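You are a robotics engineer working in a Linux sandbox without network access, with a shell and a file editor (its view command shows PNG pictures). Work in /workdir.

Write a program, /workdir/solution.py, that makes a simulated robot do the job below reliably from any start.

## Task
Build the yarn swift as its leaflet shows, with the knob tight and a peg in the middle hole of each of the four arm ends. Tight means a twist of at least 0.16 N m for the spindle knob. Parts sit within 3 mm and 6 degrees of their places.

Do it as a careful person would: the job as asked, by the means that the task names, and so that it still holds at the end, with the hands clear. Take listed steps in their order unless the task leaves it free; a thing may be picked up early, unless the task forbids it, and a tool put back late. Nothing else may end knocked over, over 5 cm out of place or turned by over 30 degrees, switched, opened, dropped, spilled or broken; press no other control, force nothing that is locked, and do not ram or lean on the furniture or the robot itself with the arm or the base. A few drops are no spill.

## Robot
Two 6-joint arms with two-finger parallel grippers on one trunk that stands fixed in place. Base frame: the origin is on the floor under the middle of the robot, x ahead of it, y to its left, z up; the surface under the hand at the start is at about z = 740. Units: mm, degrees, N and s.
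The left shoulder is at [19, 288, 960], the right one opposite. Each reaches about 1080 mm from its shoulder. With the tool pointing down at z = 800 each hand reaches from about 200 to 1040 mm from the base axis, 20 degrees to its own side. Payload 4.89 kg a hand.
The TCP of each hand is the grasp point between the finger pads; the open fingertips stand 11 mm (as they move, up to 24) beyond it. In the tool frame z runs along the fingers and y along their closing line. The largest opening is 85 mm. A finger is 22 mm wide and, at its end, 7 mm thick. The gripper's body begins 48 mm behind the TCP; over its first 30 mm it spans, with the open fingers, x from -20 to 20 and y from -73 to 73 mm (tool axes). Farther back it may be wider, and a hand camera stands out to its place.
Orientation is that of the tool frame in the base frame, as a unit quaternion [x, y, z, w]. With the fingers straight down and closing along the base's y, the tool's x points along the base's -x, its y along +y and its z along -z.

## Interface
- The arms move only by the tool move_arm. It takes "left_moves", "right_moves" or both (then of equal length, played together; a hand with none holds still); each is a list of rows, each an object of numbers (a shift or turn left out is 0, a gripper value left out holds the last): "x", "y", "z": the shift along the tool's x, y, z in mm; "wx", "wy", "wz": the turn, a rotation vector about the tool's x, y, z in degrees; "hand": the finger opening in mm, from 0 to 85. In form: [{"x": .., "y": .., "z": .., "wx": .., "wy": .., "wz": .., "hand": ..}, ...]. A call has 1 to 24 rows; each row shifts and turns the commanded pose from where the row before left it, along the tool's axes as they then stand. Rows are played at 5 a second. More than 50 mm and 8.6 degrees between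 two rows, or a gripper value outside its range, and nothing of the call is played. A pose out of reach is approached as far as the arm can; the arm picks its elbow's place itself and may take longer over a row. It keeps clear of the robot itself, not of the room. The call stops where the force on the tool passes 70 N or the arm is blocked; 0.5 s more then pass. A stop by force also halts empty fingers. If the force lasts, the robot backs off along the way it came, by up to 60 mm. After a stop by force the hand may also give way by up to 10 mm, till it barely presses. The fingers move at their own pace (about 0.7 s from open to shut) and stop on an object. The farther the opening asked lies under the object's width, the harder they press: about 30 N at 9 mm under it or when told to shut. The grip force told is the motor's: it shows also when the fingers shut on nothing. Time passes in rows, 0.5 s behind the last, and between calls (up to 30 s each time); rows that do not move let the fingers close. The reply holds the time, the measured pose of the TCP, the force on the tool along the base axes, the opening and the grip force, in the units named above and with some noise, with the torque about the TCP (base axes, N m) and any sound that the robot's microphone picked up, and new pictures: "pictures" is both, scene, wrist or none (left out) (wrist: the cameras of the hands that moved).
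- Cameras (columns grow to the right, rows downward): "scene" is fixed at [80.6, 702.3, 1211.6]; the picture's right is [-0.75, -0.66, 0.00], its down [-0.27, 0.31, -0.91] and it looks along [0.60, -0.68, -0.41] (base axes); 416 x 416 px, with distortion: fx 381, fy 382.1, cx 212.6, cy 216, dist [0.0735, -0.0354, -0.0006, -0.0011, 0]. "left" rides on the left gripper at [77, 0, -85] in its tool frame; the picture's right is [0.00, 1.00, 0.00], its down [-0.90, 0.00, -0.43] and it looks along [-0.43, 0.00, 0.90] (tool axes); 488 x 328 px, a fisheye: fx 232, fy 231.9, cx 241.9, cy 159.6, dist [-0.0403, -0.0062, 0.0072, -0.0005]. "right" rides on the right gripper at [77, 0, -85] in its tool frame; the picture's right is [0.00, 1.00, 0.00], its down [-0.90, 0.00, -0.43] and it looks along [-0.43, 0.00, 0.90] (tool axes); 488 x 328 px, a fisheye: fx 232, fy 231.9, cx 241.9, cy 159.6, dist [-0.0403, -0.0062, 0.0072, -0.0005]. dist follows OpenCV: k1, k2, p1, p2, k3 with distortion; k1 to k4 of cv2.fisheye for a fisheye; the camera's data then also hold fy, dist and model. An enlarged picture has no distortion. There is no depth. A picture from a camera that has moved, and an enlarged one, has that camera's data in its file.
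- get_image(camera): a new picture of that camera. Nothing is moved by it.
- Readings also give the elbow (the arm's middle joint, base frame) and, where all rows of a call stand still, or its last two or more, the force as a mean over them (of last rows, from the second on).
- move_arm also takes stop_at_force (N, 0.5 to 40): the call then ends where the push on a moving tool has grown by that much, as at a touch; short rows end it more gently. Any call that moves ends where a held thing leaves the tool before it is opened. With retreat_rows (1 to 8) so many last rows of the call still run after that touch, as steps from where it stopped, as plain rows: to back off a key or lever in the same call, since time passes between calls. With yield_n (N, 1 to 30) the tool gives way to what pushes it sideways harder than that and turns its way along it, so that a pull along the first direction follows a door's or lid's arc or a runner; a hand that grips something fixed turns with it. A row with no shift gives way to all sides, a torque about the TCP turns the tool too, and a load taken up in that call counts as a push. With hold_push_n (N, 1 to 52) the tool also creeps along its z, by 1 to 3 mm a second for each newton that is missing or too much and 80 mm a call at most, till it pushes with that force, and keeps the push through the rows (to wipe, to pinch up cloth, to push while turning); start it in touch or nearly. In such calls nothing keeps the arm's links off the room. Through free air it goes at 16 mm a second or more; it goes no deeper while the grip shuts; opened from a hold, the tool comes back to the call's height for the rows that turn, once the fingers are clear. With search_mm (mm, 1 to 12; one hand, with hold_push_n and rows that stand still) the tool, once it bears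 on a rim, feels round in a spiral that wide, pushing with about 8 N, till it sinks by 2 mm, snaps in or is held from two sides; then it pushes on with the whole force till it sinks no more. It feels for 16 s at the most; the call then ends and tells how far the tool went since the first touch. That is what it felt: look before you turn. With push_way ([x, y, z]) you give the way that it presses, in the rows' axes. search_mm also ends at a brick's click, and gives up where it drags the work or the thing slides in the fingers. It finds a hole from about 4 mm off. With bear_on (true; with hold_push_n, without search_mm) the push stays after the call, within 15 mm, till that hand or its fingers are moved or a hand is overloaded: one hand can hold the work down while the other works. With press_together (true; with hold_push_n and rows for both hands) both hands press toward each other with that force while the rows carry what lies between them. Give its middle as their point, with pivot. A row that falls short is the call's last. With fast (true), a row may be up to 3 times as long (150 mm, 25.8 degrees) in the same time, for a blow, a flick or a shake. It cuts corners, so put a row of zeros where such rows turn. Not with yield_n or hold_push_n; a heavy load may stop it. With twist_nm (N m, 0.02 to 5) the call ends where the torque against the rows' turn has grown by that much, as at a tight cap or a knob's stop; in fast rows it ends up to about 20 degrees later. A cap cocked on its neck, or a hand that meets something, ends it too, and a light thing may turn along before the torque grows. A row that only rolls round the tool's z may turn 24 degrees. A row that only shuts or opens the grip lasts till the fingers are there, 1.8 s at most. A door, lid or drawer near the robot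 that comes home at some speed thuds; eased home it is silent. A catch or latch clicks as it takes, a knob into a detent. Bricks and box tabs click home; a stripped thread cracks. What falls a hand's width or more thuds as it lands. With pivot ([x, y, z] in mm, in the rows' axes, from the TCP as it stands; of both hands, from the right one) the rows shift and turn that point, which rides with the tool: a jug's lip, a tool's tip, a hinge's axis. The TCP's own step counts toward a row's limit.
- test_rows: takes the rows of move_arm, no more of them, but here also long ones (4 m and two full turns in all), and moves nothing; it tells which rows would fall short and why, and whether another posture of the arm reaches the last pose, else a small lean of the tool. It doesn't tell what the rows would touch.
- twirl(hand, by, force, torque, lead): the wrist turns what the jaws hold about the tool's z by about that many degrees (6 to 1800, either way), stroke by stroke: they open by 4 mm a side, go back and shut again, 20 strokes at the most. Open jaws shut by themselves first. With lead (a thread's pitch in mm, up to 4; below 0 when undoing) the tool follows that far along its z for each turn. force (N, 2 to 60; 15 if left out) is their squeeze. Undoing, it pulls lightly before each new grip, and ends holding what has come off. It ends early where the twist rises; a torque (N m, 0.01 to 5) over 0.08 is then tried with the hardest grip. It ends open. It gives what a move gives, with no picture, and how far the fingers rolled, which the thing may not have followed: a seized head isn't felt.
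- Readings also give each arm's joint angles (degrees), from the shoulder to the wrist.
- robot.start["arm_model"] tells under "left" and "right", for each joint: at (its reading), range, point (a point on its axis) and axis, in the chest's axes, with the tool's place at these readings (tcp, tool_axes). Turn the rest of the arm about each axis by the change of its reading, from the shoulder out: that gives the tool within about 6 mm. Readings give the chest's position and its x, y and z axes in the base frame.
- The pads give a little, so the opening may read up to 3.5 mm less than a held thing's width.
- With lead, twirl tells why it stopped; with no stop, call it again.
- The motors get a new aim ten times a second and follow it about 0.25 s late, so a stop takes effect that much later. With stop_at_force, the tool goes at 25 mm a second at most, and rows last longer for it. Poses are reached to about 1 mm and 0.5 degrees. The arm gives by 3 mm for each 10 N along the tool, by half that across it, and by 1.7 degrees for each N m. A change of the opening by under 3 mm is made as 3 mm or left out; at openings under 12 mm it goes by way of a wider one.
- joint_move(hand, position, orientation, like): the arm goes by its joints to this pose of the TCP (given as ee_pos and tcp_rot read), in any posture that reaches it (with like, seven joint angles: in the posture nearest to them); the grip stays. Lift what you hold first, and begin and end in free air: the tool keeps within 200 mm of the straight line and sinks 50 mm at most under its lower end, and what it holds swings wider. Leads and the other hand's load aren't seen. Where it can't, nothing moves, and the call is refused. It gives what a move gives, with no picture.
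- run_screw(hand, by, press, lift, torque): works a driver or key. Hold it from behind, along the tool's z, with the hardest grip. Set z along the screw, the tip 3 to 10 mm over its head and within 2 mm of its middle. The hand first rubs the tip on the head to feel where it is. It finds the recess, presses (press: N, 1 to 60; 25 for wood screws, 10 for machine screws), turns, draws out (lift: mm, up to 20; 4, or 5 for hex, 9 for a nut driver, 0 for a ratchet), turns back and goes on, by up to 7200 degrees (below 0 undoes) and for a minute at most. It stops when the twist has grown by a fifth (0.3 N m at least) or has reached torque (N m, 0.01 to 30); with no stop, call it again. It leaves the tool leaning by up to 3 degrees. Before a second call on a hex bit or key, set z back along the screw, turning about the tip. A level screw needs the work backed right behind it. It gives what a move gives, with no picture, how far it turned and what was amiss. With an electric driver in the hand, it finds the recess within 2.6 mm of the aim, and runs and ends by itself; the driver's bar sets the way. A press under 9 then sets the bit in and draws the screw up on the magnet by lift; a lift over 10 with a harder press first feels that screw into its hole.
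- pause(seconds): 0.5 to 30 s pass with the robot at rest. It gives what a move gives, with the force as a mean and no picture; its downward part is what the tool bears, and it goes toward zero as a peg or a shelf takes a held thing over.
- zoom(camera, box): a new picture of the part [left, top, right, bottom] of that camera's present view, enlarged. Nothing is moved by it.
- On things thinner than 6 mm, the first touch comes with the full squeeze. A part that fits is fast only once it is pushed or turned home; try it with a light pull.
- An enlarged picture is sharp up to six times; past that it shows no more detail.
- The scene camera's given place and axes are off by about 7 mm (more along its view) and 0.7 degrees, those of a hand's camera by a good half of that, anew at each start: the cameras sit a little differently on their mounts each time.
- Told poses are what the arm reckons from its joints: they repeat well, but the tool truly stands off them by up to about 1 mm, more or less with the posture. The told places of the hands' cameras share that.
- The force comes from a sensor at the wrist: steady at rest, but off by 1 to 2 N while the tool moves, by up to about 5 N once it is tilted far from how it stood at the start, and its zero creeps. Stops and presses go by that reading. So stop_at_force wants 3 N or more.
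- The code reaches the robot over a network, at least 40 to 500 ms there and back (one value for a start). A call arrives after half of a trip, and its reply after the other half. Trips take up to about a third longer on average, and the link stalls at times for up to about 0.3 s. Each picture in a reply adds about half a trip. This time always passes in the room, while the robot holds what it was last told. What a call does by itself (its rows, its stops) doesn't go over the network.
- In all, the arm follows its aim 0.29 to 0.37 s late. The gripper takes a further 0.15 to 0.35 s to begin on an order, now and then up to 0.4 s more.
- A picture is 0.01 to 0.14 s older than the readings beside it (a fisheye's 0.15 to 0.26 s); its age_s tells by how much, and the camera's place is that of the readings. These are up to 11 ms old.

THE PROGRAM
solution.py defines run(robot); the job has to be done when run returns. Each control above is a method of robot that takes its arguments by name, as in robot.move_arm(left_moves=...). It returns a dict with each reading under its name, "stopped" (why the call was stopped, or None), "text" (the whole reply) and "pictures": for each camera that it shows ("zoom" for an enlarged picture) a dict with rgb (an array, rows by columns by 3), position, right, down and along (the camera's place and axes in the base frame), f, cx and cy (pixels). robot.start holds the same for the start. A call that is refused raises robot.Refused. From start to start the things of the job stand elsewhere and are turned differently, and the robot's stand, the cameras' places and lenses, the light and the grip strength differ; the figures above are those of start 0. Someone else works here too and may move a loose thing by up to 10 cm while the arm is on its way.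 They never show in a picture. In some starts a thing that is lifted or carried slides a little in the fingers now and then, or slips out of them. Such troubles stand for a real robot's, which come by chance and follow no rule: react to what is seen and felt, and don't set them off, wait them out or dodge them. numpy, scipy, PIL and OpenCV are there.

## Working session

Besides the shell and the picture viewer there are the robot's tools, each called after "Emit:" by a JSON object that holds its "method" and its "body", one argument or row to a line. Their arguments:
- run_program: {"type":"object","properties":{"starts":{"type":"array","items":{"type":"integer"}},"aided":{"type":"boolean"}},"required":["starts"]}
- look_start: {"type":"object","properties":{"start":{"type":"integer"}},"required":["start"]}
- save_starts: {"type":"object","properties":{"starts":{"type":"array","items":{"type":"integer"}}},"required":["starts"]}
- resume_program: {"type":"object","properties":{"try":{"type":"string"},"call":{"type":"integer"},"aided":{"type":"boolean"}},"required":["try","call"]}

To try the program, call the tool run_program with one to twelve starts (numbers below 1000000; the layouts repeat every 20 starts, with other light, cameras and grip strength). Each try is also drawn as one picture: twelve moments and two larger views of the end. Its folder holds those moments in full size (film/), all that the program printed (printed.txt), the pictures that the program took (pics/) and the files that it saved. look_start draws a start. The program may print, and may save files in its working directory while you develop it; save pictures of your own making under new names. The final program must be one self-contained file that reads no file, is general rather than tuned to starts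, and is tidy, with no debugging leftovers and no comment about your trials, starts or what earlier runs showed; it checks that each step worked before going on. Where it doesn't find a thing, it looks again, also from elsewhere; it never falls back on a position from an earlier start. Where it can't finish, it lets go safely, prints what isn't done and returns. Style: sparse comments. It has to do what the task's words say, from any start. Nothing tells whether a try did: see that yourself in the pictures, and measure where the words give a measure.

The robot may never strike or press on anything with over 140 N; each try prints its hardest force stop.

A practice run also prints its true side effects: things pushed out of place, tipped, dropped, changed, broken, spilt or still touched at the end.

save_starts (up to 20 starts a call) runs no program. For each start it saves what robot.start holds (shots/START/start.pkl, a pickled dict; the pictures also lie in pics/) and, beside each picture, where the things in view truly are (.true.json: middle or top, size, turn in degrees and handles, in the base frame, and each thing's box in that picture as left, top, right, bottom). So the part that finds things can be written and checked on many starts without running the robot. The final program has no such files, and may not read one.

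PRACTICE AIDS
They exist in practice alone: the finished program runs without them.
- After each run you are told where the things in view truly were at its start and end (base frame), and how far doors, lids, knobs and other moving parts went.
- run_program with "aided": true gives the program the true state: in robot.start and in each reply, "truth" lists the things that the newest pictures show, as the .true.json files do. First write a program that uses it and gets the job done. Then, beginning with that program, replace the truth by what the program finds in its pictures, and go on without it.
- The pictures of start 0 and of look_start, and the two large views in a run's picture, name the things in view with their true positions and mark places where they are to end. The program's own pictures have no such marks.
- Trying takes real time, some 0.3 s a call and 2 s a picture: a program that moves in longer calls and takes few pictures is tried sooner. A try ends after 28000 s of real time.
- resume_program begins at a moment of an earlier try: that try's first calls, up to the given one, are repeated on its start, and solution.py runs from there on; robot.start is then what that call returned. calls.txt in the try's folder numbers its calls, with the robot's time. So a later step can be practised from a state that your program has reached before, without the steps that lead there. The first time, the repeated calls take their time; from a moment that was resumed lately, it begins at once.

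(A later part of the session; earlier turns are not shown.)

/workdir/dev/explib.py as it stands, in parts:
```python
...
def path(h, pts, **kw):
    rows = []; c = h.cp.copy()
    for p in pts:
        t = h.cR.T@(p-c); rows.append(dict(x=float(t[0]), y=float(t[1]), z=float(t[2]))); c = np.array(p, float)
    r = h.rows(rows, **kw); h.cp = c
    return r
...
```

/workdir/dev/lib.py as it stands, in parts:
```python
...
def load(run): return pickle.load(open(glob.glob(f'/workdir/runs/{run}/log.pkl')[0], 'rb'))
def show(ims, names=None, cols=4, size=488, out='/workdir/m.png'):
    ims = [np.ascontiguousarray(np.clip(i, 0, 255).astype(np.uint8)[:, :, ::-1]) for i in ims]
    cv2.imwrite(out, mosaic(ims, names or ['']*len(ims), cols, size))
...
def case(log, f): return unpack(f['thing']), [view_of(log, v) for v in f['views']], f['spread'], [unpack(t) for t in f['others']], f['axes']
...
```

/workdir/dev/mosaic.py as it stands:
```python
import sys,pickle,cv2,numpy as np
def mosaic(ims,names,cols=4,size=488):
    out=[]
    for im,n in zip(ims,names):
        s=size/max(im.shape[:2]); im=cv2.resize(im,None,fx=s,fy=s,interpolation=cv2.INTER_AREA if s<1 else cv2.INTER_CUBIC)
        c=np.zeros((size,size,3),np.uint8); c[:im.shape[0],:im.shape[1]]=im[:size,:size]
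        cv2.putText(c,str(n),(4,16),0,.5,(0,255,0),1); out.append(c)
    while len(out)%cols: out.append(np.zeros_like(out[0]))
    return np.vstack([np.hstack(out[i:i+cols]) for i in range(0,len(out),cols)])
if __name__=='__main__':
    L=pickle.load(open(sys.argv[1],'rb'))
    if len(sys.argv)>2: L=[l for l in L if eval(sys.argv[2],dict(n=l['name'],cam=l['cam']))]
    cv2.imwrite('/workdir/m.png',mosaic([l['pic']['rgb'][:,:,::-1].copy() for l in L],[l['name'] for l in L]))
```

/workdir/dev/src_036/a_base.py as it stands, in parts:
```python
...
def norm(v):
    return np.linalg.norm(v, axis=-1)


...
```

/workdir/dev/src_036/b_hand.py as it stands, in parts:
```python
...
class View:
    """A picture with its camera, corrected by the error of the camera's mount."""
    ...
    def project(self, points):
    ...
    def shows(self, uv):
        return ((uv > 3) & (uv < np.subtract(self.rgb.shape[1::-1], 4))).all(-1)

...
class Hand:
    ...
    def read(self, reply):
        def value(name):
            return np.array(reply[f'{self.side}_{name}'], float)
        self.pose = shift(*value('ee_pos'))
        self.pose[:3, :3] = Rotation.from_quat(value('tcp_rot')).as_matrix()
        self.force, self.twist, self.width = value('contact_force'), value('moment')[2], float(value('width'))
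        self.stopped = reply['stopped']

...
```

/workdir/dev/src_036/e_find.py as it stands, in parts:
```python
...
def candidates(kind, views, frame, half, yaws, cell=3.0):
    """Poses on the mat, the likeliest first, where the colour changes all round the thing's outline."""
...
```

```bash
cd /workdir && cat dev/lib.py dev/resume.py dev/devhead.py dev/devtail.py; ls dev runs | head -150
```

```text
import glob, pickle, sys
for f in sorted(glob.glob('/workdir/src/[a-g]_*.py')): exec(compile(open(f).read(), f, 'exec'))
exec(open('/workdir/dev/devhead.py').read())
DEV['loud'] = True
sys.path.insert(0, '/workdir/dev')
from mosaic import mosaic
def load(run): return pickle.load(open(glob.glob(f'/workdir/runs/{run}/log.pkl')[0], 'rb'))
def show(ims, names=None, cols=4, size=488, out='/workdir/m.png'):
    ims = [np.ascontiguousarray(np.clip(i, 0, 255).astype(np.uint8)[:, :, ::-1]) for i in ims]
    cv2.imwrite(out, mosaic(ims, names or ['']*len(ims), cols, size))
def true_pose(truth, n, k=0):
    t = [t for t in truth if t['name'] == n][k]
    return level(*t['centre'], t['yaw'])
def draw(view, things, others=(), up=1):
    im = cv2.resize(view.rgb, None, fx=up, fy=up, interpolation=cv2.INTER_CUBIC) if up != 1 else view.rgb.copy()
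    im = 255*(np.clip(im, 0, 255)/255)**.75
    for t in things:
        P = apply(t.pose, t.shape.outline(apply(inv(t.pose), view.eye)))
        ok = ~hidden(view, P[:,2], [t, *others, *view.blinds])
        for u, v in view.project(P[ok][:, ::2].reshape(-1,3)):
            u, v = int(round((u+.5)*up-.5)), int(round((v+.5)*up-.5))
            if 0 <= v < im.shape[0] and 0 <= u < im.shape[1]: im[v, u] = (0,255,0)
    return im
def true_things(truth):
    return [Thing(NAMES[t['name']], level(*t['centre'][:2], t['foot_top_z'][0], t['yaw'])) for t in truth if t['name'] in NAMES]
def unpack(t): return Thing(t[0], t[1], gripper(t[2]) if t[0] == 'hand' else None)
def view_of(log, v):
    p = dict(log['pics'][v[0]]); p['rgb'] = cv2.imdecode(p['rgb'], 1)
    out = View(p, blinds=[unpack(t) for t in v[2]]); out.pose = v[1]; out.eye = v[1][:3, 3]
    return out
def case(log, f): return unpack(f['thing']), [view_of(log, v) for v in f['views']], f['spread'], [unpack(t) for t in f['others']], f['axes']
def marks(view, thing, others=(), up=1):
    "matched pieces green, unmatched red"
    im = cv2.resize(view.rgb, None, fx=up, fy=up, interpolation=cv2.INTER_CUBIC) if up != 1 else view.rgb.copy()
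    im = 255*(np.clip(im, 0, 255)/255)**.75
    P = apply(thing.pose, thing.shape.outline(apply(inv(thing.pose), view.eye))); uv = view.project(P)
    ok = view.shows(uv).all(1) & (norm(uv[:, 4] - uv[:, 0]) > 1); ok[ok] = ~hidden(view, P[ok, 2], [thing, *others, *view.blinds])
    if not ok.any(): return im
    r, m, p = edge_responses(view, thing, others, np.zeros(6), thing.pose)
    _, good = fine_step(r, m, p, np.zeros(6), np.zeros(6))
    for piece, g in zip(uv[ok], good):
        for u, v in piece:
            u, v = int(round((u+.5)*up-.5)), int(round((v+.5)*up-.5))
            if 0 <= v < im.shape[0] and 0 <= u < im.shape[1]: im[v, u] = (0,255,0) if g else (255,0,0)
    return im
def overlays(specs, cols=4, size=400):
    ims, names = [], []
    for run, kind, clock in specs:
        log = load(run)
        f = [f for f in log['fits'] if f['thing'][0] == kind and abs(f['clock'] - clock) < 0.8][0]
        t, vs, sp, o, ax = case(log, f)
        for v in vs: ims.append(marks(v, t.at(f['out']), o)); names.append('%s %s %d %.2f' % (run[9:], kind, clock, f['share']))
    show(ims, names, cols, size)
"usage: resume.py RUN CALL [file with def RESUME(job, args)] ; builds solution.py that starts from the snapshot at that call"
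import sys, pickle, base64, os
os.system('sh /workdir/dev/build.sh')
s = [s for s in pickle.load(open(f'/workdir/runs/{sys.argv[1]}/snaps.pkl', 'rb')) if s['call'] == int(sys.argv[2])][-1]
print(s['name'], s['call'], s['clock'])
code = open(sys.argv[3]).read() if len(sys.argv) > 3 else 'def RESUME(job, args): onward(job)\n'
open('/workdir/solution.py', 'a').write(f"\nimport base64\nSTATE = pickle.loads(base64.b64decode({base64.b64encode(pickle.dumps(s))!r}))\n" + code)
import pickle, time, sys
np.set_printoptions(precision=2, suppress=True, linewidth=200)
DEV = dict(clock=0, truth=None, t0=time.time(), log=[])
NAMES = {'spindle foot':'spindle foot','cross foot':'cross foot','bearing collar':'collar','pale swift arm':'pale arm','dark swift arm':'dark arm','spindle knob':'knob','swift peg':'peg'}
def say(T): return np.r_[T[:3,3], yaw_of(T), lean_of(T)]
def note(*a):
    line = '%4.0f ' % DEV['clock'] + ' '.join('%.2f' % x if isinstance(x, (float, np.floating)) else str(x) for x in a)
    DEV['log'].append(line)
    if DEV.get('loud'): print(line)
def off(thing):
    kind = {'feet': 'spindle foot', 'arms': 'dark arm'}.get(thing.kind, thing.kind)
    ts = [t for t in DEV['truth'] or () if NAMES.get(t['name']) == kind]
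    if not ts: return ''
    mid = apply(thing.pose, [0, 0, SHAPES[kind].high[2] / 2])
    t = min(ts, key=lambda t: norm(mid - t['centre']))
    return 'OFF %s %.0f tilt %s' % (np.round(mid - t['centre'], 1), 0 if kind in ROUND else wrap(yaw_of(thing.pose) - t['yaw'], 180), t['tilt'])


_fit, _run = fit, run
FITS, PICS, SNAPS = [], [], []
def pack(t): return (t.kind, t.pose, None if t.kind != 'hand' else [k for k in range(87) if gripper(k) is t.shape][0])
def fit(thing, views, spread, others=(), axes=None):
    out = _fit(thing, views, spread, others, axes)
    FITS.append(dict(clock=DEV['clock'], thing=pack(thing), spread=spread, others=[pack(t) for t in others], axes=axes, out=out[0].pose, share=out[1],
                     views=[(v.picture['n'], v.pose, [pack(t) for t in v.blinds]) for v in views], truth=DEV['truth']))
    return out
class Tap:
    def __init__(s, robot): s.r, s.Refused = robot, robot.Refused; s.start = s.see(robot.start); DEV['calls'] = 0
    def see(s, r):
        DEV['calls'] = DEV.get('calls', 0) + 1
        DEV['clock'] = r.get('clock') or DEV['clock']
        if r.get('truth'): DEV['truth'] = r['truth']
        for p in (r.get('pictures') or {}).values():
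            p['n'] = len(PICS); PICS.append({**p, 'clock': DEV['clock'], 'rgb': cv2.imencode('.jpg', p['rgb'], [1, 97])[1]})
        for l in r['text'].split('\n'):
            if any(w in l for w in ('thud', 'crack', 'click', 'short', 'limit', 'felt', 'search', 'sank')): note('   TEXT', l[:200])
        return r
    def __getattr__(s, name): return lambda **k: s.see(getattr(s.r, name)(**k))
def snap(name):
    old = getattr(Job, name)
    def new(self, *a):
        SNAPS.append(dict(name=name, call=DEV['calls'], clock=DEV['clock'], args=[x.side if isinstance(x, Hand) else None if isinstance(x, Way) else x for x in a],
                          job={**{k: copy(getattr(self, k)) for k in ('mat', 'base', 'built', 'filled', 'spin')}, 'loose': [pack(t) for t in self.loose]},
                          hands=[(h.mount, h.held and pack(h.held), h.aim, h.camera) for h in self.hands]))
        note('--', name, a[0].thing.kind if a and isinstance(a[0], Way) else '', 'call', DEV['calls'])
        return old(self, *a)
    new.__name__ = name
    setattr(Job, name, new)
for name in ('pick', 'stack', 'lower', 'tighten', 'set_pegs', 'set_peg', 'turn_arms', 'recover'): snap(name)
def restore(robot, s):
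    start = robot.pause(seconds=.5)
    start['pictures'] = {side: robot.get_image(camera=side)['pictures'][side] for side in ('left', 'right')}
    robot.start = start
    job = Job(robot); job.__dict__.update(s['job']); job.loose = [Thing(k, T) for k, T, _ in job.loose]
    for h, (mount, held, aim, camera) in zip(job.hands, s['hands']): h.calibrated = True; h.mount, h.held, h.aim, h.camera = mount, held and Thing(*held[:2]), aim, camera
    args = [job.hands[a == 'right'] if isinstance(a, str) else a for a in s['args']]
    return job, args
def onward(job, tight=False):
    job.tight = tight; job.work([job.build] + [job.tighten] * (not tight) + [job.set_pegs]); print('left', job.undone())
RESUME = None
def run(robot):
    import traceback
    try:
        RESUME(*restore(Tap(robot), STATE)) if RESUME else _run(Tap(robot))
    except Exception:
        DEV['log'].append(traceback.format_exc()); print(traceback.format_exc()[-600:])
    finally:
        print('clock %.0f real %.0f' % (DEV['clock'], time.time() - DEV['t0']))
        open('notes.txt', 'w').write('\n'.join(DEV['log']) + '\n')
        pickle.dump(dict(fits=FITS, pics=PICS), open('log.pkl', 'wb')); pickle.dump(SNAPS, open('snaps.pkl', 'wb'))
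dev:
build.sh
cal0.py
collect.py
devhead.py
devtail.py
ed.py
exp_assemble.py
exp_force.py
exp_knob.py
exp_noise.py
exp_peg.py
explib.py
holefit.py
lib.py
margins.py
mosaic.py
mount.pkl
plansim.py
resume.py
sabotage.py
src_023
src_025
src_027
src_031
src_033
src_035
src_036
undef.py
v0.py

runs:
002_start5
003_start9
004_start0
005_start0
006_start0
007_start0
008_start0
009_start0
010_start1
011_start0
012_start0
013_start0
014_start0
015_start0
016_start0
017_start0
018_start0
019_start0
020_start0
021_start0
022_start1
022_start10
022_start12
022_start16
022_start3
022_start5
022_start6
022_start9
023_start0
023_start1
023_start12
023_start8
024_start0
024_start8
025_start0
025_start1
025_start13
025_start8
026_start0
026_start1
026_start13
026_start8
027_start0
027_start1
027_start13
027_start8
028_start13
029_start13
030_start13
031_start10
031_start2
031_start3
031_start4
031_start5
031_start6
031_start7
031_start9
032_start11
032_start12
032_start14
032_start15
032_start16
032_start17
032_start18
032_start19
033_start20
033_start22
033_start31
033_start32
033_start33
033_start34
033_start35
033_start36
033_start37
033_start38
033_start39
033_start41
034_start31
035_start15
036_start42
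036_start43
036_start44
036_start45
036_start46
036_start47
036_start48
036_start49
036_start50
036_start51
```

```bash
cd /workdir && for r in 46 45; do echo == $r; grep -n "TROUBLE\|SABOTAGE\|on spindle\|^.... -- recover" runs/036_start$r/notes.txt | cut -c1-170 | head -40; done
```

```text
== 46
27:  95 SABOTAGE spindle foot 0 [([721.0, 81.0, 790.0], 0)]
28:  95 TROUBLE the spindle foot slipped out of the fingers
29:  95 -- recover  call 70
84: 235 on spindle cross foot [-0.6   0.3   0.16  0.25  0.18] 0.98 OFF [-1.1  1.   0.2] -0 tilt 0
90: 253 SABOTAGE collar 4 [([648.0, 223.0, 766.0], 0)]
91: 253 TROUBLE the collar slipped out of the fingers
92: 253 -- recover  call 175
95: 261 on spindle collar [-0.06 -0.04  3.34 -0.    0.05] 0.24 OFF [-21.  -76.4  21.3] 0 tilt 0
117: 323 on spindle collar [0.41 0.22 0.97 0.   1.06] 0.91 OFF [-0.9  0.2  1. ] 0 tilt 0
131: 380 on spindle pale arm [0.99 0.04 5.98 0.59 0.96] 0.42 OFF [ 0.3 -1.7  6. ] 8 tilt 0
132: 380 TROUBLE the pale arm is not seated
133: 380 -- recover  call 244
138: 389 on spindle pale arm [-0.16  0.33 -1.92 -6.97  0.19] 0.49 OFF [ 1.4 -1.6 -1.9] 0 tilt 0
159: 415 TROUBLE the pale arm is not where it should be
160: 415 -- recover  call 283
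165: 425 on spindle pale arm [-0.43 -0.52  0.36 -6.98  0.43] 0.37 OFF [-0.5  1.1  0.4] 1 tilt 0
208: 470 TROUBLE the pale arm is not where it should be
209: 470 -- recover  call 337
214: 481 on spindle pale arm [ 0.13 -0.18 -0.13 -4.56  0.48] 0.24 OFF [-0.7  0.7 -0.1] 3 tilt 0
237: 508 TROUBLE the pale arm is not where it should be
238: 508 -- recover  call 377
243: 518 on spindle pale arm [-0.03 -0.57  1.39 -5.63  0.48] 0.28 OFF [-1.   1.1  1.4] 2 tilt 0
266: 547 TROUBLE the pale arm is not where it should be
267: 547 -- recover  call 417
272: 557 on spindle pale arm [-0.44 -0.53  0.94 -6.89  0.45] 0.37 OFF [-0.5  1.2  0.9] 1 tilt 0
293: 583 TROUBLE the pale arm is not where it should be
== 45
50: 155 on spindle cross foot [-0.86  0.03 -0.56 -0.46  0.25] 1.00 OFF [-0.9 -0.3 -0.6] -0 tilt 0
57: 172 SABOTAGE collar 3 [([590.0, 423.0, 766.0], 0)]
58: 172 TROUBLE the collar slipped out of the fingers
59: 172 -- recover  call 127
62: 180 on spindle collar [ 1.31 -0.51 -2.9   0.    0.69] 0.24 OFF [   7.8 -264.    15.1] 0 tilt 0
95: 240 on spindle collar [ 1.63 -1.36  0.35  0.    0.95] 1.00 OFF [-1.3  0.1  0.4] 0 tilt 0
101: 256 SABOTAGE pale arm 3 [([498.0, 313.0, 759.0], 0)]
102: 256 TROUBLE the pale arm slipped out of the fingers
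103: 256 -- recover  call 185
106: 264 on spindle pale arm [-0.94  0.6  20.49 -0.14  0.29] 0.24 OFF [ 100.9 -150.9   68.5] -46 tilt 0
136: 302 on spindle pale arm [ 0.73 -0.23  0.23 -0.11  0.18] 0.97 OFF [-1.  -0.2  0.2] 0 tilt 0
149: 332 on spindle dark arm [ 0.39 -0.33 -2.22  0.2   0.27] 0.98 OFF [-0.  -0.6 -2.2] -1 tilt 0
155: 351 SABOTAGE knob 1 [([590.0, -33.0, 764.0], 0)]
156: 351 TROUBLE the knob slipped out of the fingers
157: 351 -- recover  call 269
161: 358 on spindle knob [-0.51 -0.06  6.67  0.    0.08] 0.27 OFF [  7.8 195.3  72.7] 0 tilt 0
182: 408 on spindle knob [-0.4  -0.65  4.9  -0.    0.3 ] 0.96 OFF [ 0.2  0.1 -1.1] 0 tilt 0
233: 677 SABOTAGE peg 5 [([475.0, 87.0, 859.0], 2), ([640.0, -83.0, 772.0], 103), ([690.0, -115.0, 810.0], 0), ([690.0, -175.0, 810.0], 0)]
234: 677 TROUBLE the peg slipped out of the fingers
235: 677 -- recover  call 513
273: 752 TROUBLE something is in the way of the peg
274: 752 -- recover  call 568
284: 769 TROUBLE the right hand was stopped: stopped in row 13 (right hand): the arm was blocked (forearm on something outside); the commanded pose is now the measured on
285: 769 -- recover  call 582
296: 785 TROUBLE the right hand was stopped: stopped in row 13 (right hand): the arm was blocked (forearm on something outside); the commanded pose is now the measured on
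297: 785 -- recover  call 596
308: 801 TROUBLE the right hand was stopped: stopped in row 13 (right hand): the arm was blocked (forearm on something outside); the commanded pose is now the measured on
309: 801 -- recover  call 610
320: 817 TROUBLE the right hand was stopped: stopped in row 13 (right hand): the arm was blocked (forearm on something outside); the commanded pose is now the measured on
321: 817 -- recover  call 624
332: 833 TROUBLE the right hand was stopped: stopped in row 13 (right hand): the arm was blocked (forearm on something outside); the commanded pose is now the measured on
```

```bash
cd /workdir && for r in 42 51; do echo == $r; grep -n "TROUBLE\|SABOTAGE\|^.... -- recover\|awry knob\|spot knob\|see knob" runs/036_start$r/notes.txt | cut -c1-170 | head -60; done
```

```text
== 42
14:  73 spot knob right [631.97  22.81 751.    -1.     0.  ] 0.92 OFF [-0.  -0.2  0. ] 0 tilt 0
24: 111 SABOTAGE spindle foot 5 [([760.0, 81.0, 792.0], 7)]
25: 111 TROUBLE the spindle foot slipped out of the fingers
26: 111 -- recover  call 63
46: 122 spot knob right [631.8   22.69 751.    -0.5    0.  ] 0.92 OFF [-0.2 -0.3  0. ] 0 tilt 0
80: 251 SABOTAGE collar 3 [([714.0, 344.0, 766.0], 0)]
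81: 251 TROUBLE the collar slipped out of the fingers
82: 251 -- recover  call 146
89: 260 spot knob right [631.94  23.04 751.    -1.     0.  ] 0.88 OFF [-0.1  0.   0. ] 0 tilt 0
134: 399 see knob [ 0.05 -0.35 -0.    0.    0.  ] 0.96 OFF [-0.1 -0.3 -0. ] 0 tilt 0
135: 403 see knob [-0.18 -0.14 -0.    0.    0.  ] 0.96 OFF [-0.3 -0.4 -0. ] 0 tilt 0
138: 414 SABOTAGE knob 4 [([644.0, 88.0, 764.0], 0)]
139: 414 TROUBLE the knob slipped out of the fingers
140: 414 -- recover  call 245
145: 424 spot knob right [644.14  87.85 751.    -1.5    0.  ] 0.92 OFF [ 0.1 -0.1 -0. ] 0 tilt 0
151: 441 see knob [ 0.13 -0.43 -0.    0.    0.  ] 1.00 OFF [ 0.1 -0.6 -0. ] 0 tilt 0
152: 445 see knob [ 0.99 -0.5   0.    0.    0.  ] 0.00 OFF [-54.1  57.6  -3. ] 0 tilt 90
153: 445 TROUBLE the knob is not where it should be
154: 445 -- recover  call 266
159: 456 awry knob [691.    48.17 767.   -72.39  90.  ] 0.74 OFF [-2.6  7.4  0. ] 0 tilt 90
160: 456 spot knob right [698.95  30.25 751.    -0.5    0.  ] 0.42 OFF [-0.1  1.2 -3. ] 0 tilt 90
161: 456 awry knob [ 454.66 -128.78  767.    171.46   90.  ] 0.29 OFF [-257.3 -157.5    0. ] 0 tilt 90
162: 456 spot knob right [ 440.3 -116.6  751.    -0.5    0. ] 0.17 OFF [-258.7 -145.6   -3. ] 0 tilt 90
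163: 456 awry knob [789.97 320.61 767.    71.47  90.  ] 0.31 OFF [ 94.5 304.1   0. ] 0 tilt 90
164: 456 spot knob left [788.04 345.62 751.    -0.5    0.  ] 0.08 OFF [ 89.  316.6  -3. ] 0 tilt 90
165: 456 awry knob [ 718.51 -198.26  784.   -139.46   90.  ] 0.61 OFF [   9.7 -235.8   17. ] 0 tilt 90
166: 456 spot knob right [ 706.22 -208.17  768.     -0.5     0.  ] 0.42 OFF [   7.2 -237.2   14. ] 0 tilt 90
167: 456 awry knob [697.45  12.51 784.   122.85  90.  ] 0.58 OFF [-7.3 -4.8 17. ] 0 tilt 90
168: 456 spot knob right [684.04  22.65 768.    -0.5    0.  ] 0.27 OFF [-15.   -6.3  14. ] 0 tilt 90
169: 456 awry knob [ 458.21 -102.98  784.    179.26   90.  ] 0.30 OFF [-253.8 -131.8   17. ] 0 tilt 90
170: 456 spot knob right [444.25 -98.61 768.    -0.5    0.  ] 0.21 OFF [-254.8 -127.6   14. ] 0 tilt 90
176: 476 awry knob [703.84  25.61 767.   -63.06  90.  ] 0.57 OFF [ 10.2 -15.2   0. ] 0 tilt 90
177: 476 spot knob right [701.21  30.15 751.    -0.5    0.  ] 0.38 OFF [ 2.2  1.1 -3. ] 0 tilt 90
178: 476 awry knob [859.99  23.08 767.   -81.26  90.  ] 0.53 OFF [162.9 -18.8   0. ] 0 tilt 90
179: 476 spot knob right [849.11   9.15 751.    -0.5    0.  ] 0.27 OFF [150.1 -19.8  -3. ] 0 tilt 90
180: 476 awry knob [ 829.97  421.48  767.   -155.63   90.  ] 0.15 OFF [119.5 386.5   0. ] 0 tilt 90
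181: 476 spot knob left [798.17 409.3  751.    -0.5    0.  ] 0.12 OFF [ 99.2 380.3  -3. ] 0 tilt 90
182: 476 awry knob [ 677.01 -242.94  784.     63.23   90.  ] 0.62 OFF [ -16.3 -260.3   17. ] 0 tilt 90
183: 476 spot knob right [ 686.48 -225.56  768.     -0.5     0.  ] 0.57 OFF [ -12.5 -254.6   14. ] 0 tilt 90
184: 476 awry knob [687.38  38.54 784.   -47.74  90.  ] 0.57 OFF [-3.7 -0.8 17. ] 0 tilt 90
185: 476 spot knob right [695.65  28.16 768.    -0.5    0.  ] 0.38 OFF [-3.4 -0.8 14. ] 0 tilt 90
186: 476 awry knob [ 786.06  105.03  784.   -166.29   90.  ] 0.73 OFF [85.4 88.9 17. ] 0 tilt 90
187: 476 spot knob right [783.31 118.78 768.    -0.5    0.  ] 0.46 OFF [84.3 89.8 14. ] 0 tilt 90
189: 495 see knob [10.    4.72  0.    0.    0.  ] 0.12 OFF [ -11.5 -243.6   14. ] 0 tilt 90
190: 495 TROUBLE the knob is not where it should be
191: 495 -- recover  call 301
196: 505 awry knob [690.3   47.95 767.   -72.96  90.  ] 0.81 OFF [-3.3  7.1  0. ] 0 tilt 90
197: 505 spot knob right [690.3   47.95 767.   -72.96  90.  ] 0.81 OFF [-3.3  7.1  0. ] 0 tilt 90
203: 524 see knob [-0.   -5.71  4.13 -0.   18.46] 0.50 OFF [-0.4  4.6  0. ] 0 tilt 90
204: 528 TROUBLE the hand touched something on its way down to the knob
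205: 528 -- recover  call 321
210: 539 awry knob [704.73  17.05 767.   -79.74  90.  ] 0.70 OFF [0.7 0.  0. ] 0 tilt 90
211: 539 spot knob right [698.82  30.18 751.    -1.5    0.  ] 0.42 OFF [-0.2  1.2 -3. ] 0 tilt 90
212: 539 awry knob [ 452.97 -138.99  767.    -40.88   90.  ] 0.40 OFF [-256.  -159.7    0. ] 0 tilt 90
213: 539 spot knob right [ 440.01 -122.23  751.     -1.5     0.  ] 0.17 OFF [-259.  -151.2   -3. ] 0 tilt 90
214: 539 awry knob [796.64 337.88 767.    34.73  90.  ] 0.58 OFF [ 85.9 303.3   0. ] 0 tilt 90
215: 539 spot knob left [789.19 346.2  751.    -1.5    0.  ] 0.12 OFF [ 90.2 317.2  -3. ] 0 tilt 90
216: 539 awry knob [682.67  44.3  784.   -69.43  90.  ] 0.58 OFF [-11.3   3.3  17. ] 0 tilt 90
217: 539 spot knob right [689.61  27.64 768.    -1.5    0.  ] 0.38 OFF [-9.4 -1.4 14. ] 0 tilt 90
218: 539 awry knob [ 457.85 -110.65  784.    175.03   90.  ] 0.26 OFF [-254. -138.   17.] 0 tilt 90
== 51
14:  69 spot knob right [ 717.44 -160.32  751.     -0.      0.  ] 0.83 OFF [-0.6  1.7  0. ] 0 tilt 0
31: 132 SABOTAGE spindle foot 2 [([784.0, 41.0, 790.0], 0)]
32: 132 TROUBLE the spindle foot slipped out of the fingers
33: 132 -- recover  call 82
64: 142 spot knob right [ 717.46 -160.28  751.      0.5     0.  ] 0.88 OFF [-0.5  1.7  0. ] 0 tilt 0
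106: 194 TROUBLE not found: collar
107: 194 -- recover  call 141
127: 207 spot knob right [ 717.55 -160.29  751.     -0.      0.  ] 0.92 OFF [-0.5  1.7  0. ] 0 tilt 0
161: 318 SABOTAGE collar 1 [([663.0, 308.0, 766.0], 0)]
162: 318 TROUBLE the collar slipped out of the fingers
163: 318 -- recover  call 219
170: 327 spot knob right [ 717.23 -160.33  751.      0.5     0.  ] 0.88 OFF [-0.8  1.7 -0. ] 0 tilt 0
216: 471 see knob [-0.29 -0.44 -0.   -0.    0.  ] 0.96 OFF [-0.5  1.2 -0. ] 0 tilt 0
217: 475 see knob [-0.3  -0.34 -0.   -0.    0.  ] 0.81 OFF [-0.4  0.8 -0. ] 0 tilt 0
220: 486 SABOTAGE knob 0 [([719.0, -161.0, 764.0], 0)]
221: 486 TROUBLE the knob slipped out of the fingers
222: 486 -- recover  call 321
227: 496 spot knob right [ 717.89 -159.84  751.     -0.      0.  ] 0.88 OFF [-1.1  1.2 -0. ] 0 tilt 0
233: 511 see knob [-0.68 -0.36 -0.    0.    0.  ] 0.96 OFF [-1.1  0.4 -0. ] 0 tilt 0
234: 514 see knob [-0.02  0.11  0.   -0.    0.  ] 0.00 OFF [ 32.8 -78.6  -0. ] 0 tilt 0
235: 514 TROUBLE the knob is not where it should be
236: 514 -- recover  call 342
241: 525 awry knob [695.8  -39.31 767.   123.19  90.  ] 0.38 OFF [ 3.5 53.5  3. ] 0 tilt 0
242: 525 spot knob right [697.76 -43.91 751.    -0.5    0.  ] 0.17 OFF [12.8 38.1 -0. ] 0 tilt 0
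243: 525 awry knob [ 818.75 -240.83  767.     86.23   90.  ] 0.80 OFF [ 137.4 -146.3    3. ] 0 tilt 0
244: 525 spot knob right [ 818.75 -240.83  767.     86.23   90.  ] 0.80 OFF [ 137.4 -146.3    3. ] 0 tilt 0
245: 525 awry knob [901.71 508.64 767.   -58.45  90.  ] 0.81 OFF [223.8 579.7   3. ] 0 tilt 0
246: 525 spot knob left [901.71 508.64 767.   -58.45  90.  ] 0.81 OFF [223.8 579.7   3. ] 0 tilt 0
251: 525 TROUBLE no room to go on, wherever the swift stands
252: 525 -- recover  call 359
257: 559 awry knob [ 784.44 -301.86  767.   -148.37   90.  ] 0.46 OFF [  89.5 -228.3    3. ] 0 tilt 0
258: 559 spot knob right [ 773.14 -311.99  751.      0.      0.  ] 0.42 OFF [  88.1 -230.     0. ] 0 tilt 0
259: 559 awry knob [702.26 -57.26 767.     3.62  90.  ] 0.30 OFF [ 8.1 34.   3. ] 0 tilt 0
260: 559 spot knob right [697.3  -44.19 751.     0.     0.  ] 0.21 OFF [12.3 37.8  0. ] 0 tilt 0
261: 559 awry knob [ 824.21 -242.05  767.     77.17   90.  ] 0.81 OFF [ 142.7 -147.5    3. ] 0 tilt 0
262: 559 spot knob right [ 824.21 -242.05  767.     77.17   90.  ] 0.81 OFF [ 142.7 -147.5    3. ] 0 tilt 0
267: 559 TROUBLE no room to go on, wherever the swift stands
268: 559 -- recover  call 374
273: 603 awry knob [ 780.54 -298.92  767.   -140.2    90.  ] 0.56 OFF [  85.6 -225.3    3. ] 0 tilt 0
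274: 603 spot knob right [ 772.49 -311.55  751.     -0.5     0.  ] 0.42 OFF [  87.5 -229.6    0. ] 0 tilt 0
275: 603 awry knob [698.23 -40.53 767.   -65.24  90.  ] 0.26 OFF [19.6 30.1  3. ] 0 tilt 0
276: 603 spot knob right [698.45 -43.67 751.    -0.5    0.  ] 0.29 OFF [13.5 38.3  0. ] 0 tilt 0
277: 603 awry knob [ 818.57 -259.48  767.     84.13   90.  ] 0.80 OFF [ 138.  -165.3    3. ] 0 tilt 0
278: 603 spot knob right [ 818.57 -259.48  767.     84.13   90.  ] 0.80 OFF [ 138.  -165.3    3. ] 0 tilt 0
279: 603 awry knob [714.96 -21.92 794.   179.48 180.  ] 0.29 OFF [30.  60.1 17. ] 0 tilt 0
280: 603 spot knob right [713.77 -33.96 768.    -0.5    0.  ] 0.19 OFF [28.8 48.  17. ] 0 tilt 0
281: 603 awry knob [687.58 -40.1  784.   -57.8   90.  ] 0.22 OFF [ 9.6 30.9 20. ] 0 tilt 0
282: 603 spot knob right [693.36 -49.48 768.    -0.5    0.  ] 0.25 OFF [ 8.4 32.5 17. ] 0 tilt 0
283: 603 awry knob [920.06 300.89 784.    81.19  90.  ] 0.61 OFF [234.6 369.9  20. ] 0 tilt 0
284: 603 spot knob left [910.96 281.09 768.    -0.5    0.  ] 0.46 OFF [226.  363.1  17. ] 0 tilt 0
289: 603 TROUBLE no room to go on, wherever the swift stands
290: 603 -- recover  call 392
295: 648 awry knob [ 477.53 -213.42  767.    179.73   90.  ] 0.20 OFF [-194.5 -131.8    3. ] 0 tilt 0
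296: 648 spot knob right [ 495.87 -209.66  751.      0.      0.  ] 0.11 OFF [-189.1 -127.7    0. ] 0 tilt 0
297: 648 awry knob [695.27 -41.01 767.   -59.61  90.  ] 0.24 OFF [ 3.5 52.1  3. ] 0 tilt 0
298: 648 spot knob right [698.39 -43.53 751.     0.     0.  ] 0.33 OFF [13.4 38.5  0. ] 0 tilt 0
299: 648 awry knob [ 784.01 -303.1   767.   -148.21   90.  ] 0.46 OFF [  89.  -229.3    3. ] 0 tilt 0
300: 648 spot knob right [ 772.85 -312.49  751.      0.      0.  ] 0.42 OFF [  87.8 -230.5    0. ] 0 tilt 0
301: 648 awry knob [719.85 -39.74 784.   138.52  90.  ] 0.35 OFF [24.8 50.5 20. ] 0 tilt 0
302: 648 spot knob right [713.57 -33.85 768.     0.     0.  ] 0.19 OFF [28.6 48.1 17. ] 0 tilt 0
```

```bash
cd /workdir && cat > /tmp/v1.py <<'E'
exec(open('/workdir/dev/lib.py').read())
log = load('036_start51')
ps = [p for p in log['pics'] if 505 < p['clock'] < 605 and p.get('model') == 'fisheye']
print([(p['n'], round(p['clock'])) for p in ps])
show([cv2.imdecode(p['rgb'], 1) for p in ps[:6]], [str(round(p['clock'])) for p in ps[:6]], 3, 488)
E
timeout 100 python3 /tmp/v1.py; sed -n 236,256p runs/036_start51/notes.txt | cut -c1-150; grep -n "site\|DRAG" runs/036_start51/notes.txt
```

```text
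[(200, 525), (201, 525), (213, 559), (214, 559), (226, 603), (227, 603)]
 514 -- recover  call 342
 525 spot stand right [ 759.49 -243.11  751.     -0.05    0.  ] 0.93 
 525 spot arms right [707.53   5.73 798.62  34.47   0.19] 0.83 OFF [-0.4  0.7 -0.4] -1 tilt 0
 525 feet [707.99   6.03 751.    34.65   0.  ] 0.72 OFF [-0.  1.  0.] 90 tilt 0
 525 on spindle knob [ 1.53  0.03 -8.95 -0.    0.57] 0.27 OFF [23.5 86.4 57. ] 0 tilt 0
 525 awry knob [695.8  -39.31 767.   123.19  90.  ] 0.38 OFF [ 3.5 53.5  3. ] 0 tilt 0
 525 spot knob right [697.76 -43.91 751.    -0.5    0.  ] 0.17 OFF [12.8 38.1 -0. ] 0 tilt 0
 525 awry knob [ 818.75 -240.83  767.     86.23   90.  ] 0.80 OFF [ 137.4 -146.3    3. ] 0 tilt 0
 525 spot knob right [ 818.75 -240.83  767.     86.23   90.  ] 0.80 OFF [ 137.4 -146.3    3. ] 0 tilt 0
 525 awry knob [901.71 508.64 767.   -58.45  90.  ] 0.81 OFF [223.8 579.7   3. ] 0 tilt 0
 525 spot knob left [901.71 508.64 767.   -58.45  90.  ] 0.81 OFF [223.8 579.7   3. ] 0 tilt 0
 525 sees peg 0.77
 525 sees peg 0.93
 525 sees peg 0.93
 525 sees peg 0.92
 525 TROUBLE no room to go on, wherever the swift stands
 525 -- recover  call 359
 559 spot stand right [ 759.42 -243.17  751.     -0.02    0.  ] 0.93 
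 559 spot arms right [707.21   5.83 798.71  34.51   0.07] 0.84 OFF [-0.8  0.8 -0.3] -0 tilt 0
 559 feet [707.66   5.93 751.    34.73   0.  ] 0.70 OFF [-0.3  0.9  0. ] 90 tilt 0
 559 on spindle knob [ 1.6  -0.12 -9.88  0.    0.56] 0.27 OFF [23.1 86.3 56.1] 0 tilt 0
19:  69 site [  0. -10.   0. 125.   0.] 30.91
132: 207 site [  0. -60.   0. 125.   0.] 22.70
335: 711 DRAG [20.99  4.    0.  ]
362: 851 turning site [-15. -35.   0.] 28.00 678.91
```

View /workdir/m.png

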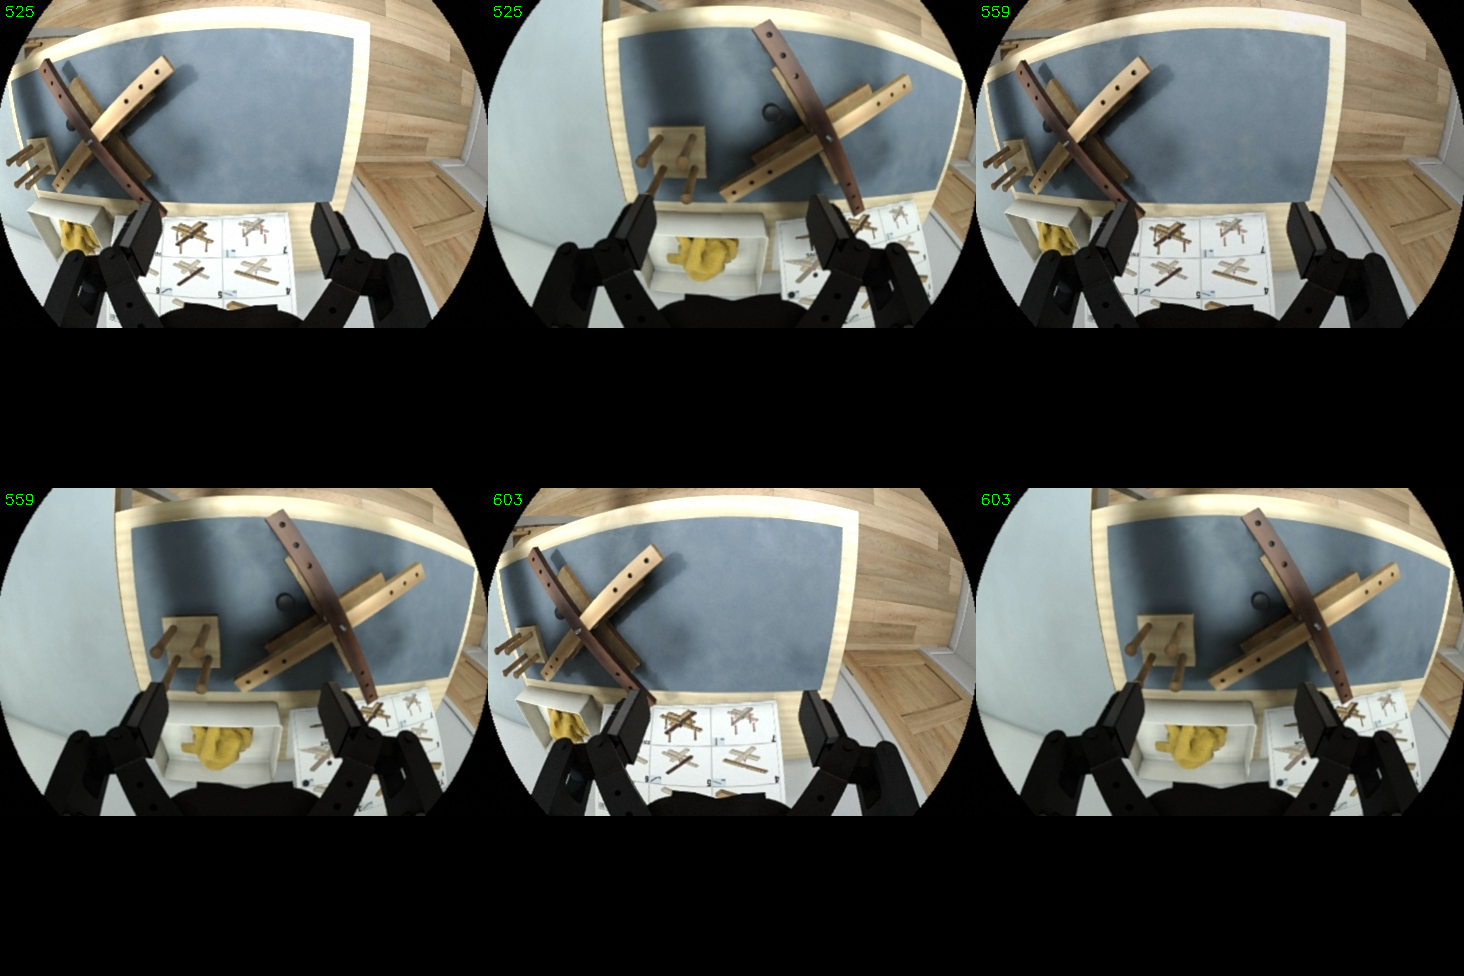

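```bash
cd /workdir && cat >> dev/lib.py <<'E'
def snaps(run): return pickle.load(open(glob.glob(f'/workdir/runs/{run}/snaps.pkl')[0], 'rb'))
def raw_view(log, n, mount):
    p = dict(log['pics'][n]); p['rgb'] = cv2.imdecode(p['rgb'], 1)
    return View(p, mount)
def surveys(run, log=None):
    "pairs of survey views with the job's state before and the truth"
    log, sn = log or load(run), snaps(run)
    ps = log['pics']
    for a, b in zip(ps[3:], ps[4:]):
        if a.get('model') == b.get('model') == 'fisheye' and abs(a['clock'] - b['clock']) < 2:
            s = ([s for s in sn if s['clock'] <= a['clock']] or sn[:1])[-1]
            tr = ([f for f in log['fits'] if f['clock'] >= a['clock'] - 1 and f['truth']] or [None])[0]
            cal = a['clock'] > 50
            yield a['clock'], [raw_view(log, p['n'], h[0] * cal) for p, h in zip((a, b), s['hands'])], s, tr and tr['truth']
E
cat > /tmp/v2.py <<'E'
exec(open('/workdir/dev/lib.py').read())
for clock, views, s, truth in surveys('036_start51'):
    if not 500 < clock < 700: continue
    t = [t for t in truth if t['name'] == 'spindle knob'][0]
    print(round(clock), t['centre'])
    for k, (g, sc) in enumerate(islice(candidates('knob', views, s['job']['mat'], (225, 465), [0]), 40)):
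        d = norm(g.place[:2] - t['centre'][:2])
        if k < 12 or d < 15: print('   ', k, g.place[:2].round(), round(sc, 2), 'TRUE' * int(d < 15))
E
timeout 200 python3 /tmp/v2.py | head -60
```

```text
525 [685.0, -82.0, 764.0]
    0 [701. -43.] 0.56 
    1 [ 831. -242.] 0.53 
    2 [ 496. -212.] 0.53 
    3 [ 699. -232.] 0.46 
    4 [916. 495.] 0.43 
    5 [ 491. -353.] 0.4 
    6 [ 901. -126.] 0.4 
    7 [ 741. -280.] 0.39 
    8 [ 771. -314.] 0.38 
    9 [ 697. -205.] 0.38 
    10 [ 558. -249.] 0.38 
    11 [ 901. -153.] 0.37 
    25 [683. -85.] 0.32 TRUE
559 [685.0, -82.0, 764.0]
    0 [ 829. -240.] 0.53 
    1 [703. -48.] 0.51 
    2 [ 697. -222.] 0.45 
    3 [ 697. -249.] 0.43 
    4 [ 772. -315.] 0.41 
    5 [ 739. -276.] 0.4 
    6 [ 559. -249.] 0.39 
    7 [ 496. -357.] 0.39 
    8 [ 745. -225.] 0.38 
    9 [ 742. -102.] 0.38 
    10 [718. -69.] 0.37 
    11 [ 487. -210.] 0.37 
    27 [685. -81.] 0.32 TRUE
603 [685.0, -82.0, 764.0]
    0 [703. -47.] 0.51 
    1 [ 699. -227.] 0.49 
    2 [915. 494.] 0.46 
    3 [ 830. -255.] 0.43 
    4 [ 767. -309.] 0.41 
    5 [ 695. -254.] 0.39 
    6 [ 903. -121.] 0.39 
    7 [ 743. -281.] 0.38 
    8 [ 498. -210.] 0.38 
    9 [ 806. -234.] 0.38 
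    10 [ 744. -227.] 0.37 
    11 [ 903. -157.] 0.37 
    18 [688. -77.] 0.35 TRUE
648 [685.0, -82.0, 764.0]
    0 [699. -43.] 0.54 
    1 [ 696. -223.] 0.47 
    2 [ 498. -211.] 0.42 
    3 [ 744. -226.] 0.42 
    4 [ 831. -241.] 0.42 
    5 [ 771. -316.] 0.41 
    6 [ 696. -250.] 0.41 
    7 [ 558. -247.] 0.4 
    8 [ 495. -358.] 0.39 
    9 [ 747. -298.] 0.39 
    10 [ 900. -121.] 0.38 
    11 [576. -64.] 0.38 
    33 [687. -79.] 0.31 TRUE
692 [685.0, -82.0, 764.0]
    0 [702. -49.] 0.52 
    1 [ 831. -241.] 0.47 
    2 [ 699. -220.] 0.47 
```

```bash
cd /workdir && sed -n 235,284p runs/036_start45/notes.txt | cut -c1-170; grep -h "SABOTAGE peg" runs/03[456]*/notes.txt | cut -c1-200
```

```text
 677 -- recover  call 513
 683   lands [ 1.13 -0.75  2.4 ]
 685 spot stand right [ 660.41 -145.79  751.     -0.13    0.  ] 0.83 
 685 spot arms right [598.9  157.74 798.36 120.15   0.22] 0.76 OFF [ 0.9 -1.2 -0.6] 0 tilt 0
 685 feet [599.39 157.96 751.    29.11   0.  ] 0.75 OFF [ 1.4 -1.   0. ] 0 tilt 0
 685 sees peg 0.12
 685 sees peg 0.07
 685 sees peg 0.91
 685 sees peg 0.89
 685 sees peg 0.14
 685 sees peg 0.19
 685 sees peg 0.33
 685 awry peg [ 637.24 -141.33  759.   -102.59   90.  ] 0.86 OFF [  5.6  -1.4 -13. ] 0 tilt 103
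 685 spot peg right [ 637.24 -141.33  759.   -102.59   90.  ] 0.86 OFF [  5.6  -1.4 -13. ] 0 tilt 103
 685 -- set_pegs  call 530
 685 -- pick peg call 530
 696   lands [-1.08 -0.04 -1.7 ]
 696 see peg [-1.05 -0.69  0.   -0.    0.  ] 0.95 OFF [-0.6 -0.3  0.5] 0 tilt 0
 699 see peg [-0.21  0.11  0.   -0.    0.  ] 0.91 OFF [-0.7 -0.1  0.5] 0 tilt 0
 703 gripped peg left 14.80 [-0.7 -0.4  1.1]
 704 -- set_peg  call 539
 708 see dark arm [-1.13 -0.74 -0.    0.07  1.1 ] 0.93 OFF [-0.2 -0.6 -0. ] 0 tilt 0
 708 load peg [ 0.   -0.67 -0.26  0.    0.19] 0.85 OFF [-0.5 -0.2  0. ] 0 tilt 0
 710 arrive [-0.55  0.05  0.14] [-0.08  0.2  -0.  ]
 716 peg touch [ -0.05   0.6  -16.45] 17.26 [-0.6  0.4  2.1] True
 722 load peg [-0.07  0.3   0.2  -0.    0.08] 0.68 OFF [-0.6  0.2 -3.6] 0 tilt 7
 722 peg push 18 18.21 [ -0.89   2.23 -31.97] [-0.3 -1.2  7.4] True
 725   lands [-0.85 -0.15 -3.05]
 725 peg level [ 0.7 -2.6 -1. ]
 728 sees peg 0.76
 728 -- pick peg call 556
 732   lands [ 1.78 -0.44  4.9 ]
 738 see peg [-0.    8.93  2.24  0.    5.04] 0.64 OFF [  1.    1.1 -13. ] 0 tilt 103
 740 see peg [-0.   -1.65  0.87 -0.    0.93] 0.64 OFF [  1.9   1.8 -13. ] 0 tilt 103
 745 gripped peg right 14.00 [-0.1  0.6 -0.4]
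 749 load peg [-4.83 -1.55 -0.21 -0.04  2.59] 0.50 OFF [  2.   -1.3 -10.6] 0 tilt 103
 749 load again [-25.92   0.63   0.96   0.15  12.83] 0.66 OFF [ 1.9 -0.1  0.3] 0 tilt 103
 752 put peg [-13.29  -0.06   0.15  -0.12   1.23] [-0.4  0.   1. ]
 752 TROUBLE something is in the way of the peg
 752 -- recover  call 568
 759 spot stand right [ 660.56 -145.82  751.     -0.15    0.  ] 0.78 
 759 spot arms left [595.88 158.51 798.15 119.95   2.64] 0.78 OFF [-1.9 -0.8 -1.9] -0 tilt 4
 759 feet [596.43 158.68 751.    29.37   0.  ] 0.82 OFF [-1.6 -0.3 -0. ] -1 tilt 0
 759 sees peg 0.09
 759 sees peg 0.07
 759 sees peg 0.03
 759 sees peg 0.93
 765   lands [0.63 1.36 2.6 ]
 769    TEXT right hand out of reach, approached as far as the arm can: row 12 (row 12: joint 4 at its end (1 is at the shoulder); short by 10.0 mm and 4.0 degrees)
 769 TROUBLE the right hand was stopped: stopped in row 13 (right hand): the arm was blocked (forearm on something outside); the commanded pose is now the measured one
1117 SABOTAGE peg 0 [([489.0, 91.0, 859.0], 3), ([667.0, -8.0, 853.0], 2), ([761.0, 175.0, 859.0], 2), ([716.0, -244.0, 761.0], 103)]
 773 SABOTAGE peg 0 [([519.0, -57.0, 855.0], 1), ([668.0, -334.0, 811.0], 0), ([728.0, -274.0, 810.0], 0), ([728.0, -334.0, 810.0], 0)]
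 805 SABOTAGE peg 2 [([858.0, 108.0, 856.0], 1), ([823.0, -95.0, 859.0], 1), ([743.0, -175.0, 759.0], 89), ([657.0, 141.0, 859.0], 2)]
 677 SABOTAGE peg 5 [([475.0, 87.0, 859.0], 2), ([640.0, -83.0, 772.0], 103), ([690.0, -115.0, 810.0], 0), ([690.0, -175.0, 810.0], 0)]
 944 SABOTAGE peg 2 [([744.0, 212.0, 851.0], 2), ([870.0, 50.0, 859.0], 1), ([858.0, -72.0, 759.0], 89), ([583.0, 83.0, 859.0], 1)]
 689 SABOTAGE peg 3 [([784.0, -167.0, 810.0], 0), ([786.0, -227.0, 811.0], 0), ([844.0, -165.0, 810.0], 0), ([845.0, -225.0, 810.0], 0)]
 909 SABOTAGE peg 2 [([624.0, -26.0, 857.0], 0), ([783.0, -224.0, 811.0], 0), ([843.0, -164.0, 810.0], 0), ([843.0, -224.0, 810.0], 0)]
 710 SABOTAGE peg 0 [([686.0, -271.0, 810.0], 0), ([687.0, -331.0, 810.0], 0), ([746.0, -270.0, 810.0], 0), ([747.0, -330.0, 810.0], 0)]
1146 SABOTAGE peg 0 [([560.0, -35.0, 851.0], 2), ([640.0, 156.0, 859.0], 1), ([790.0, -215.0, 810.0], 0), ([790.0, -275.0, 810.0], 0)]
```

```bash
cd /workdir && cat > /tmp/v3.py <<'E'
exec(open('/workdir/dev/lib.py').read())
import glob, os
rows = []
for run in sorted(os.path.basename(r) for r in glob.glob('/workdir/runs/03[2-6]*')):
    txt = open(f'/workdir/runs/{run}/notes.txt').read()
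    n = [l for l in txt.split('\n') if 'knob' in l and ('tilt 9' in l or 'tilt 8' in l or 'tilt 1' in l.split('OFF')[-1] and len(l.split('tilt ')[-1]) == 3)]
    if n: print(run, len(n), n[0][:5], n[-1][:5])
log = load('036_start42')
seen, ims, names = set(), [], []
for f in log['fits']:
    if f['thing'][0] != 'knob' or f['clock'] < 450 or not f['truth']: continue
    t = [t for t in f['truth'] if t['name'] == 'spindle knob']
    if not t: continue
    th, vs, sp, o, ax = case(log, f)
    v = vs[0]
    if f['views'][0][0] in seen or v.picture.get('model') == 'fisheye': continue
    uv = v.project(np.array(t[0]['centre']))
    if not v.shows(uv): continue
    seen.add(f['views'][0][0])
    r = int(30 * v.picture['f'] / norm(v.eye - t[0]['centre']))
    u, w = uv.astype(int)
    im = np.pad(v.rgb, ((r, r), (r, r), (0, 0)))[w:w + 2 * r, u:u + 2 * r]
    ims.append(255 * (cv2.resize(im, (360, 360), interpolation=cv2.INTER_CUBIC).clip(0, 255) / 255) ** .5); names.append('%d d%d' % (f['clock'], norm(v.eye - t[0]['centre'])))
print(len(ims), t)
show(ims[:12], names[:12], 4, 360)
E
timeout 200 python3 /tmp/v3.py | cut -c1-600
```

```text
032_start15 24  388   428 
035_start15 9  390   467 
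036_start42 64  445   611 
23 [{'name': 'spindle knob', 'centre': [626.0, 133.0, 830.0], 'size': [32.0, 32.0, 26.0], 'yaw': 158.0, 'tilt': 0, 'foot_top_z': [817.0, 843.0]}]
```

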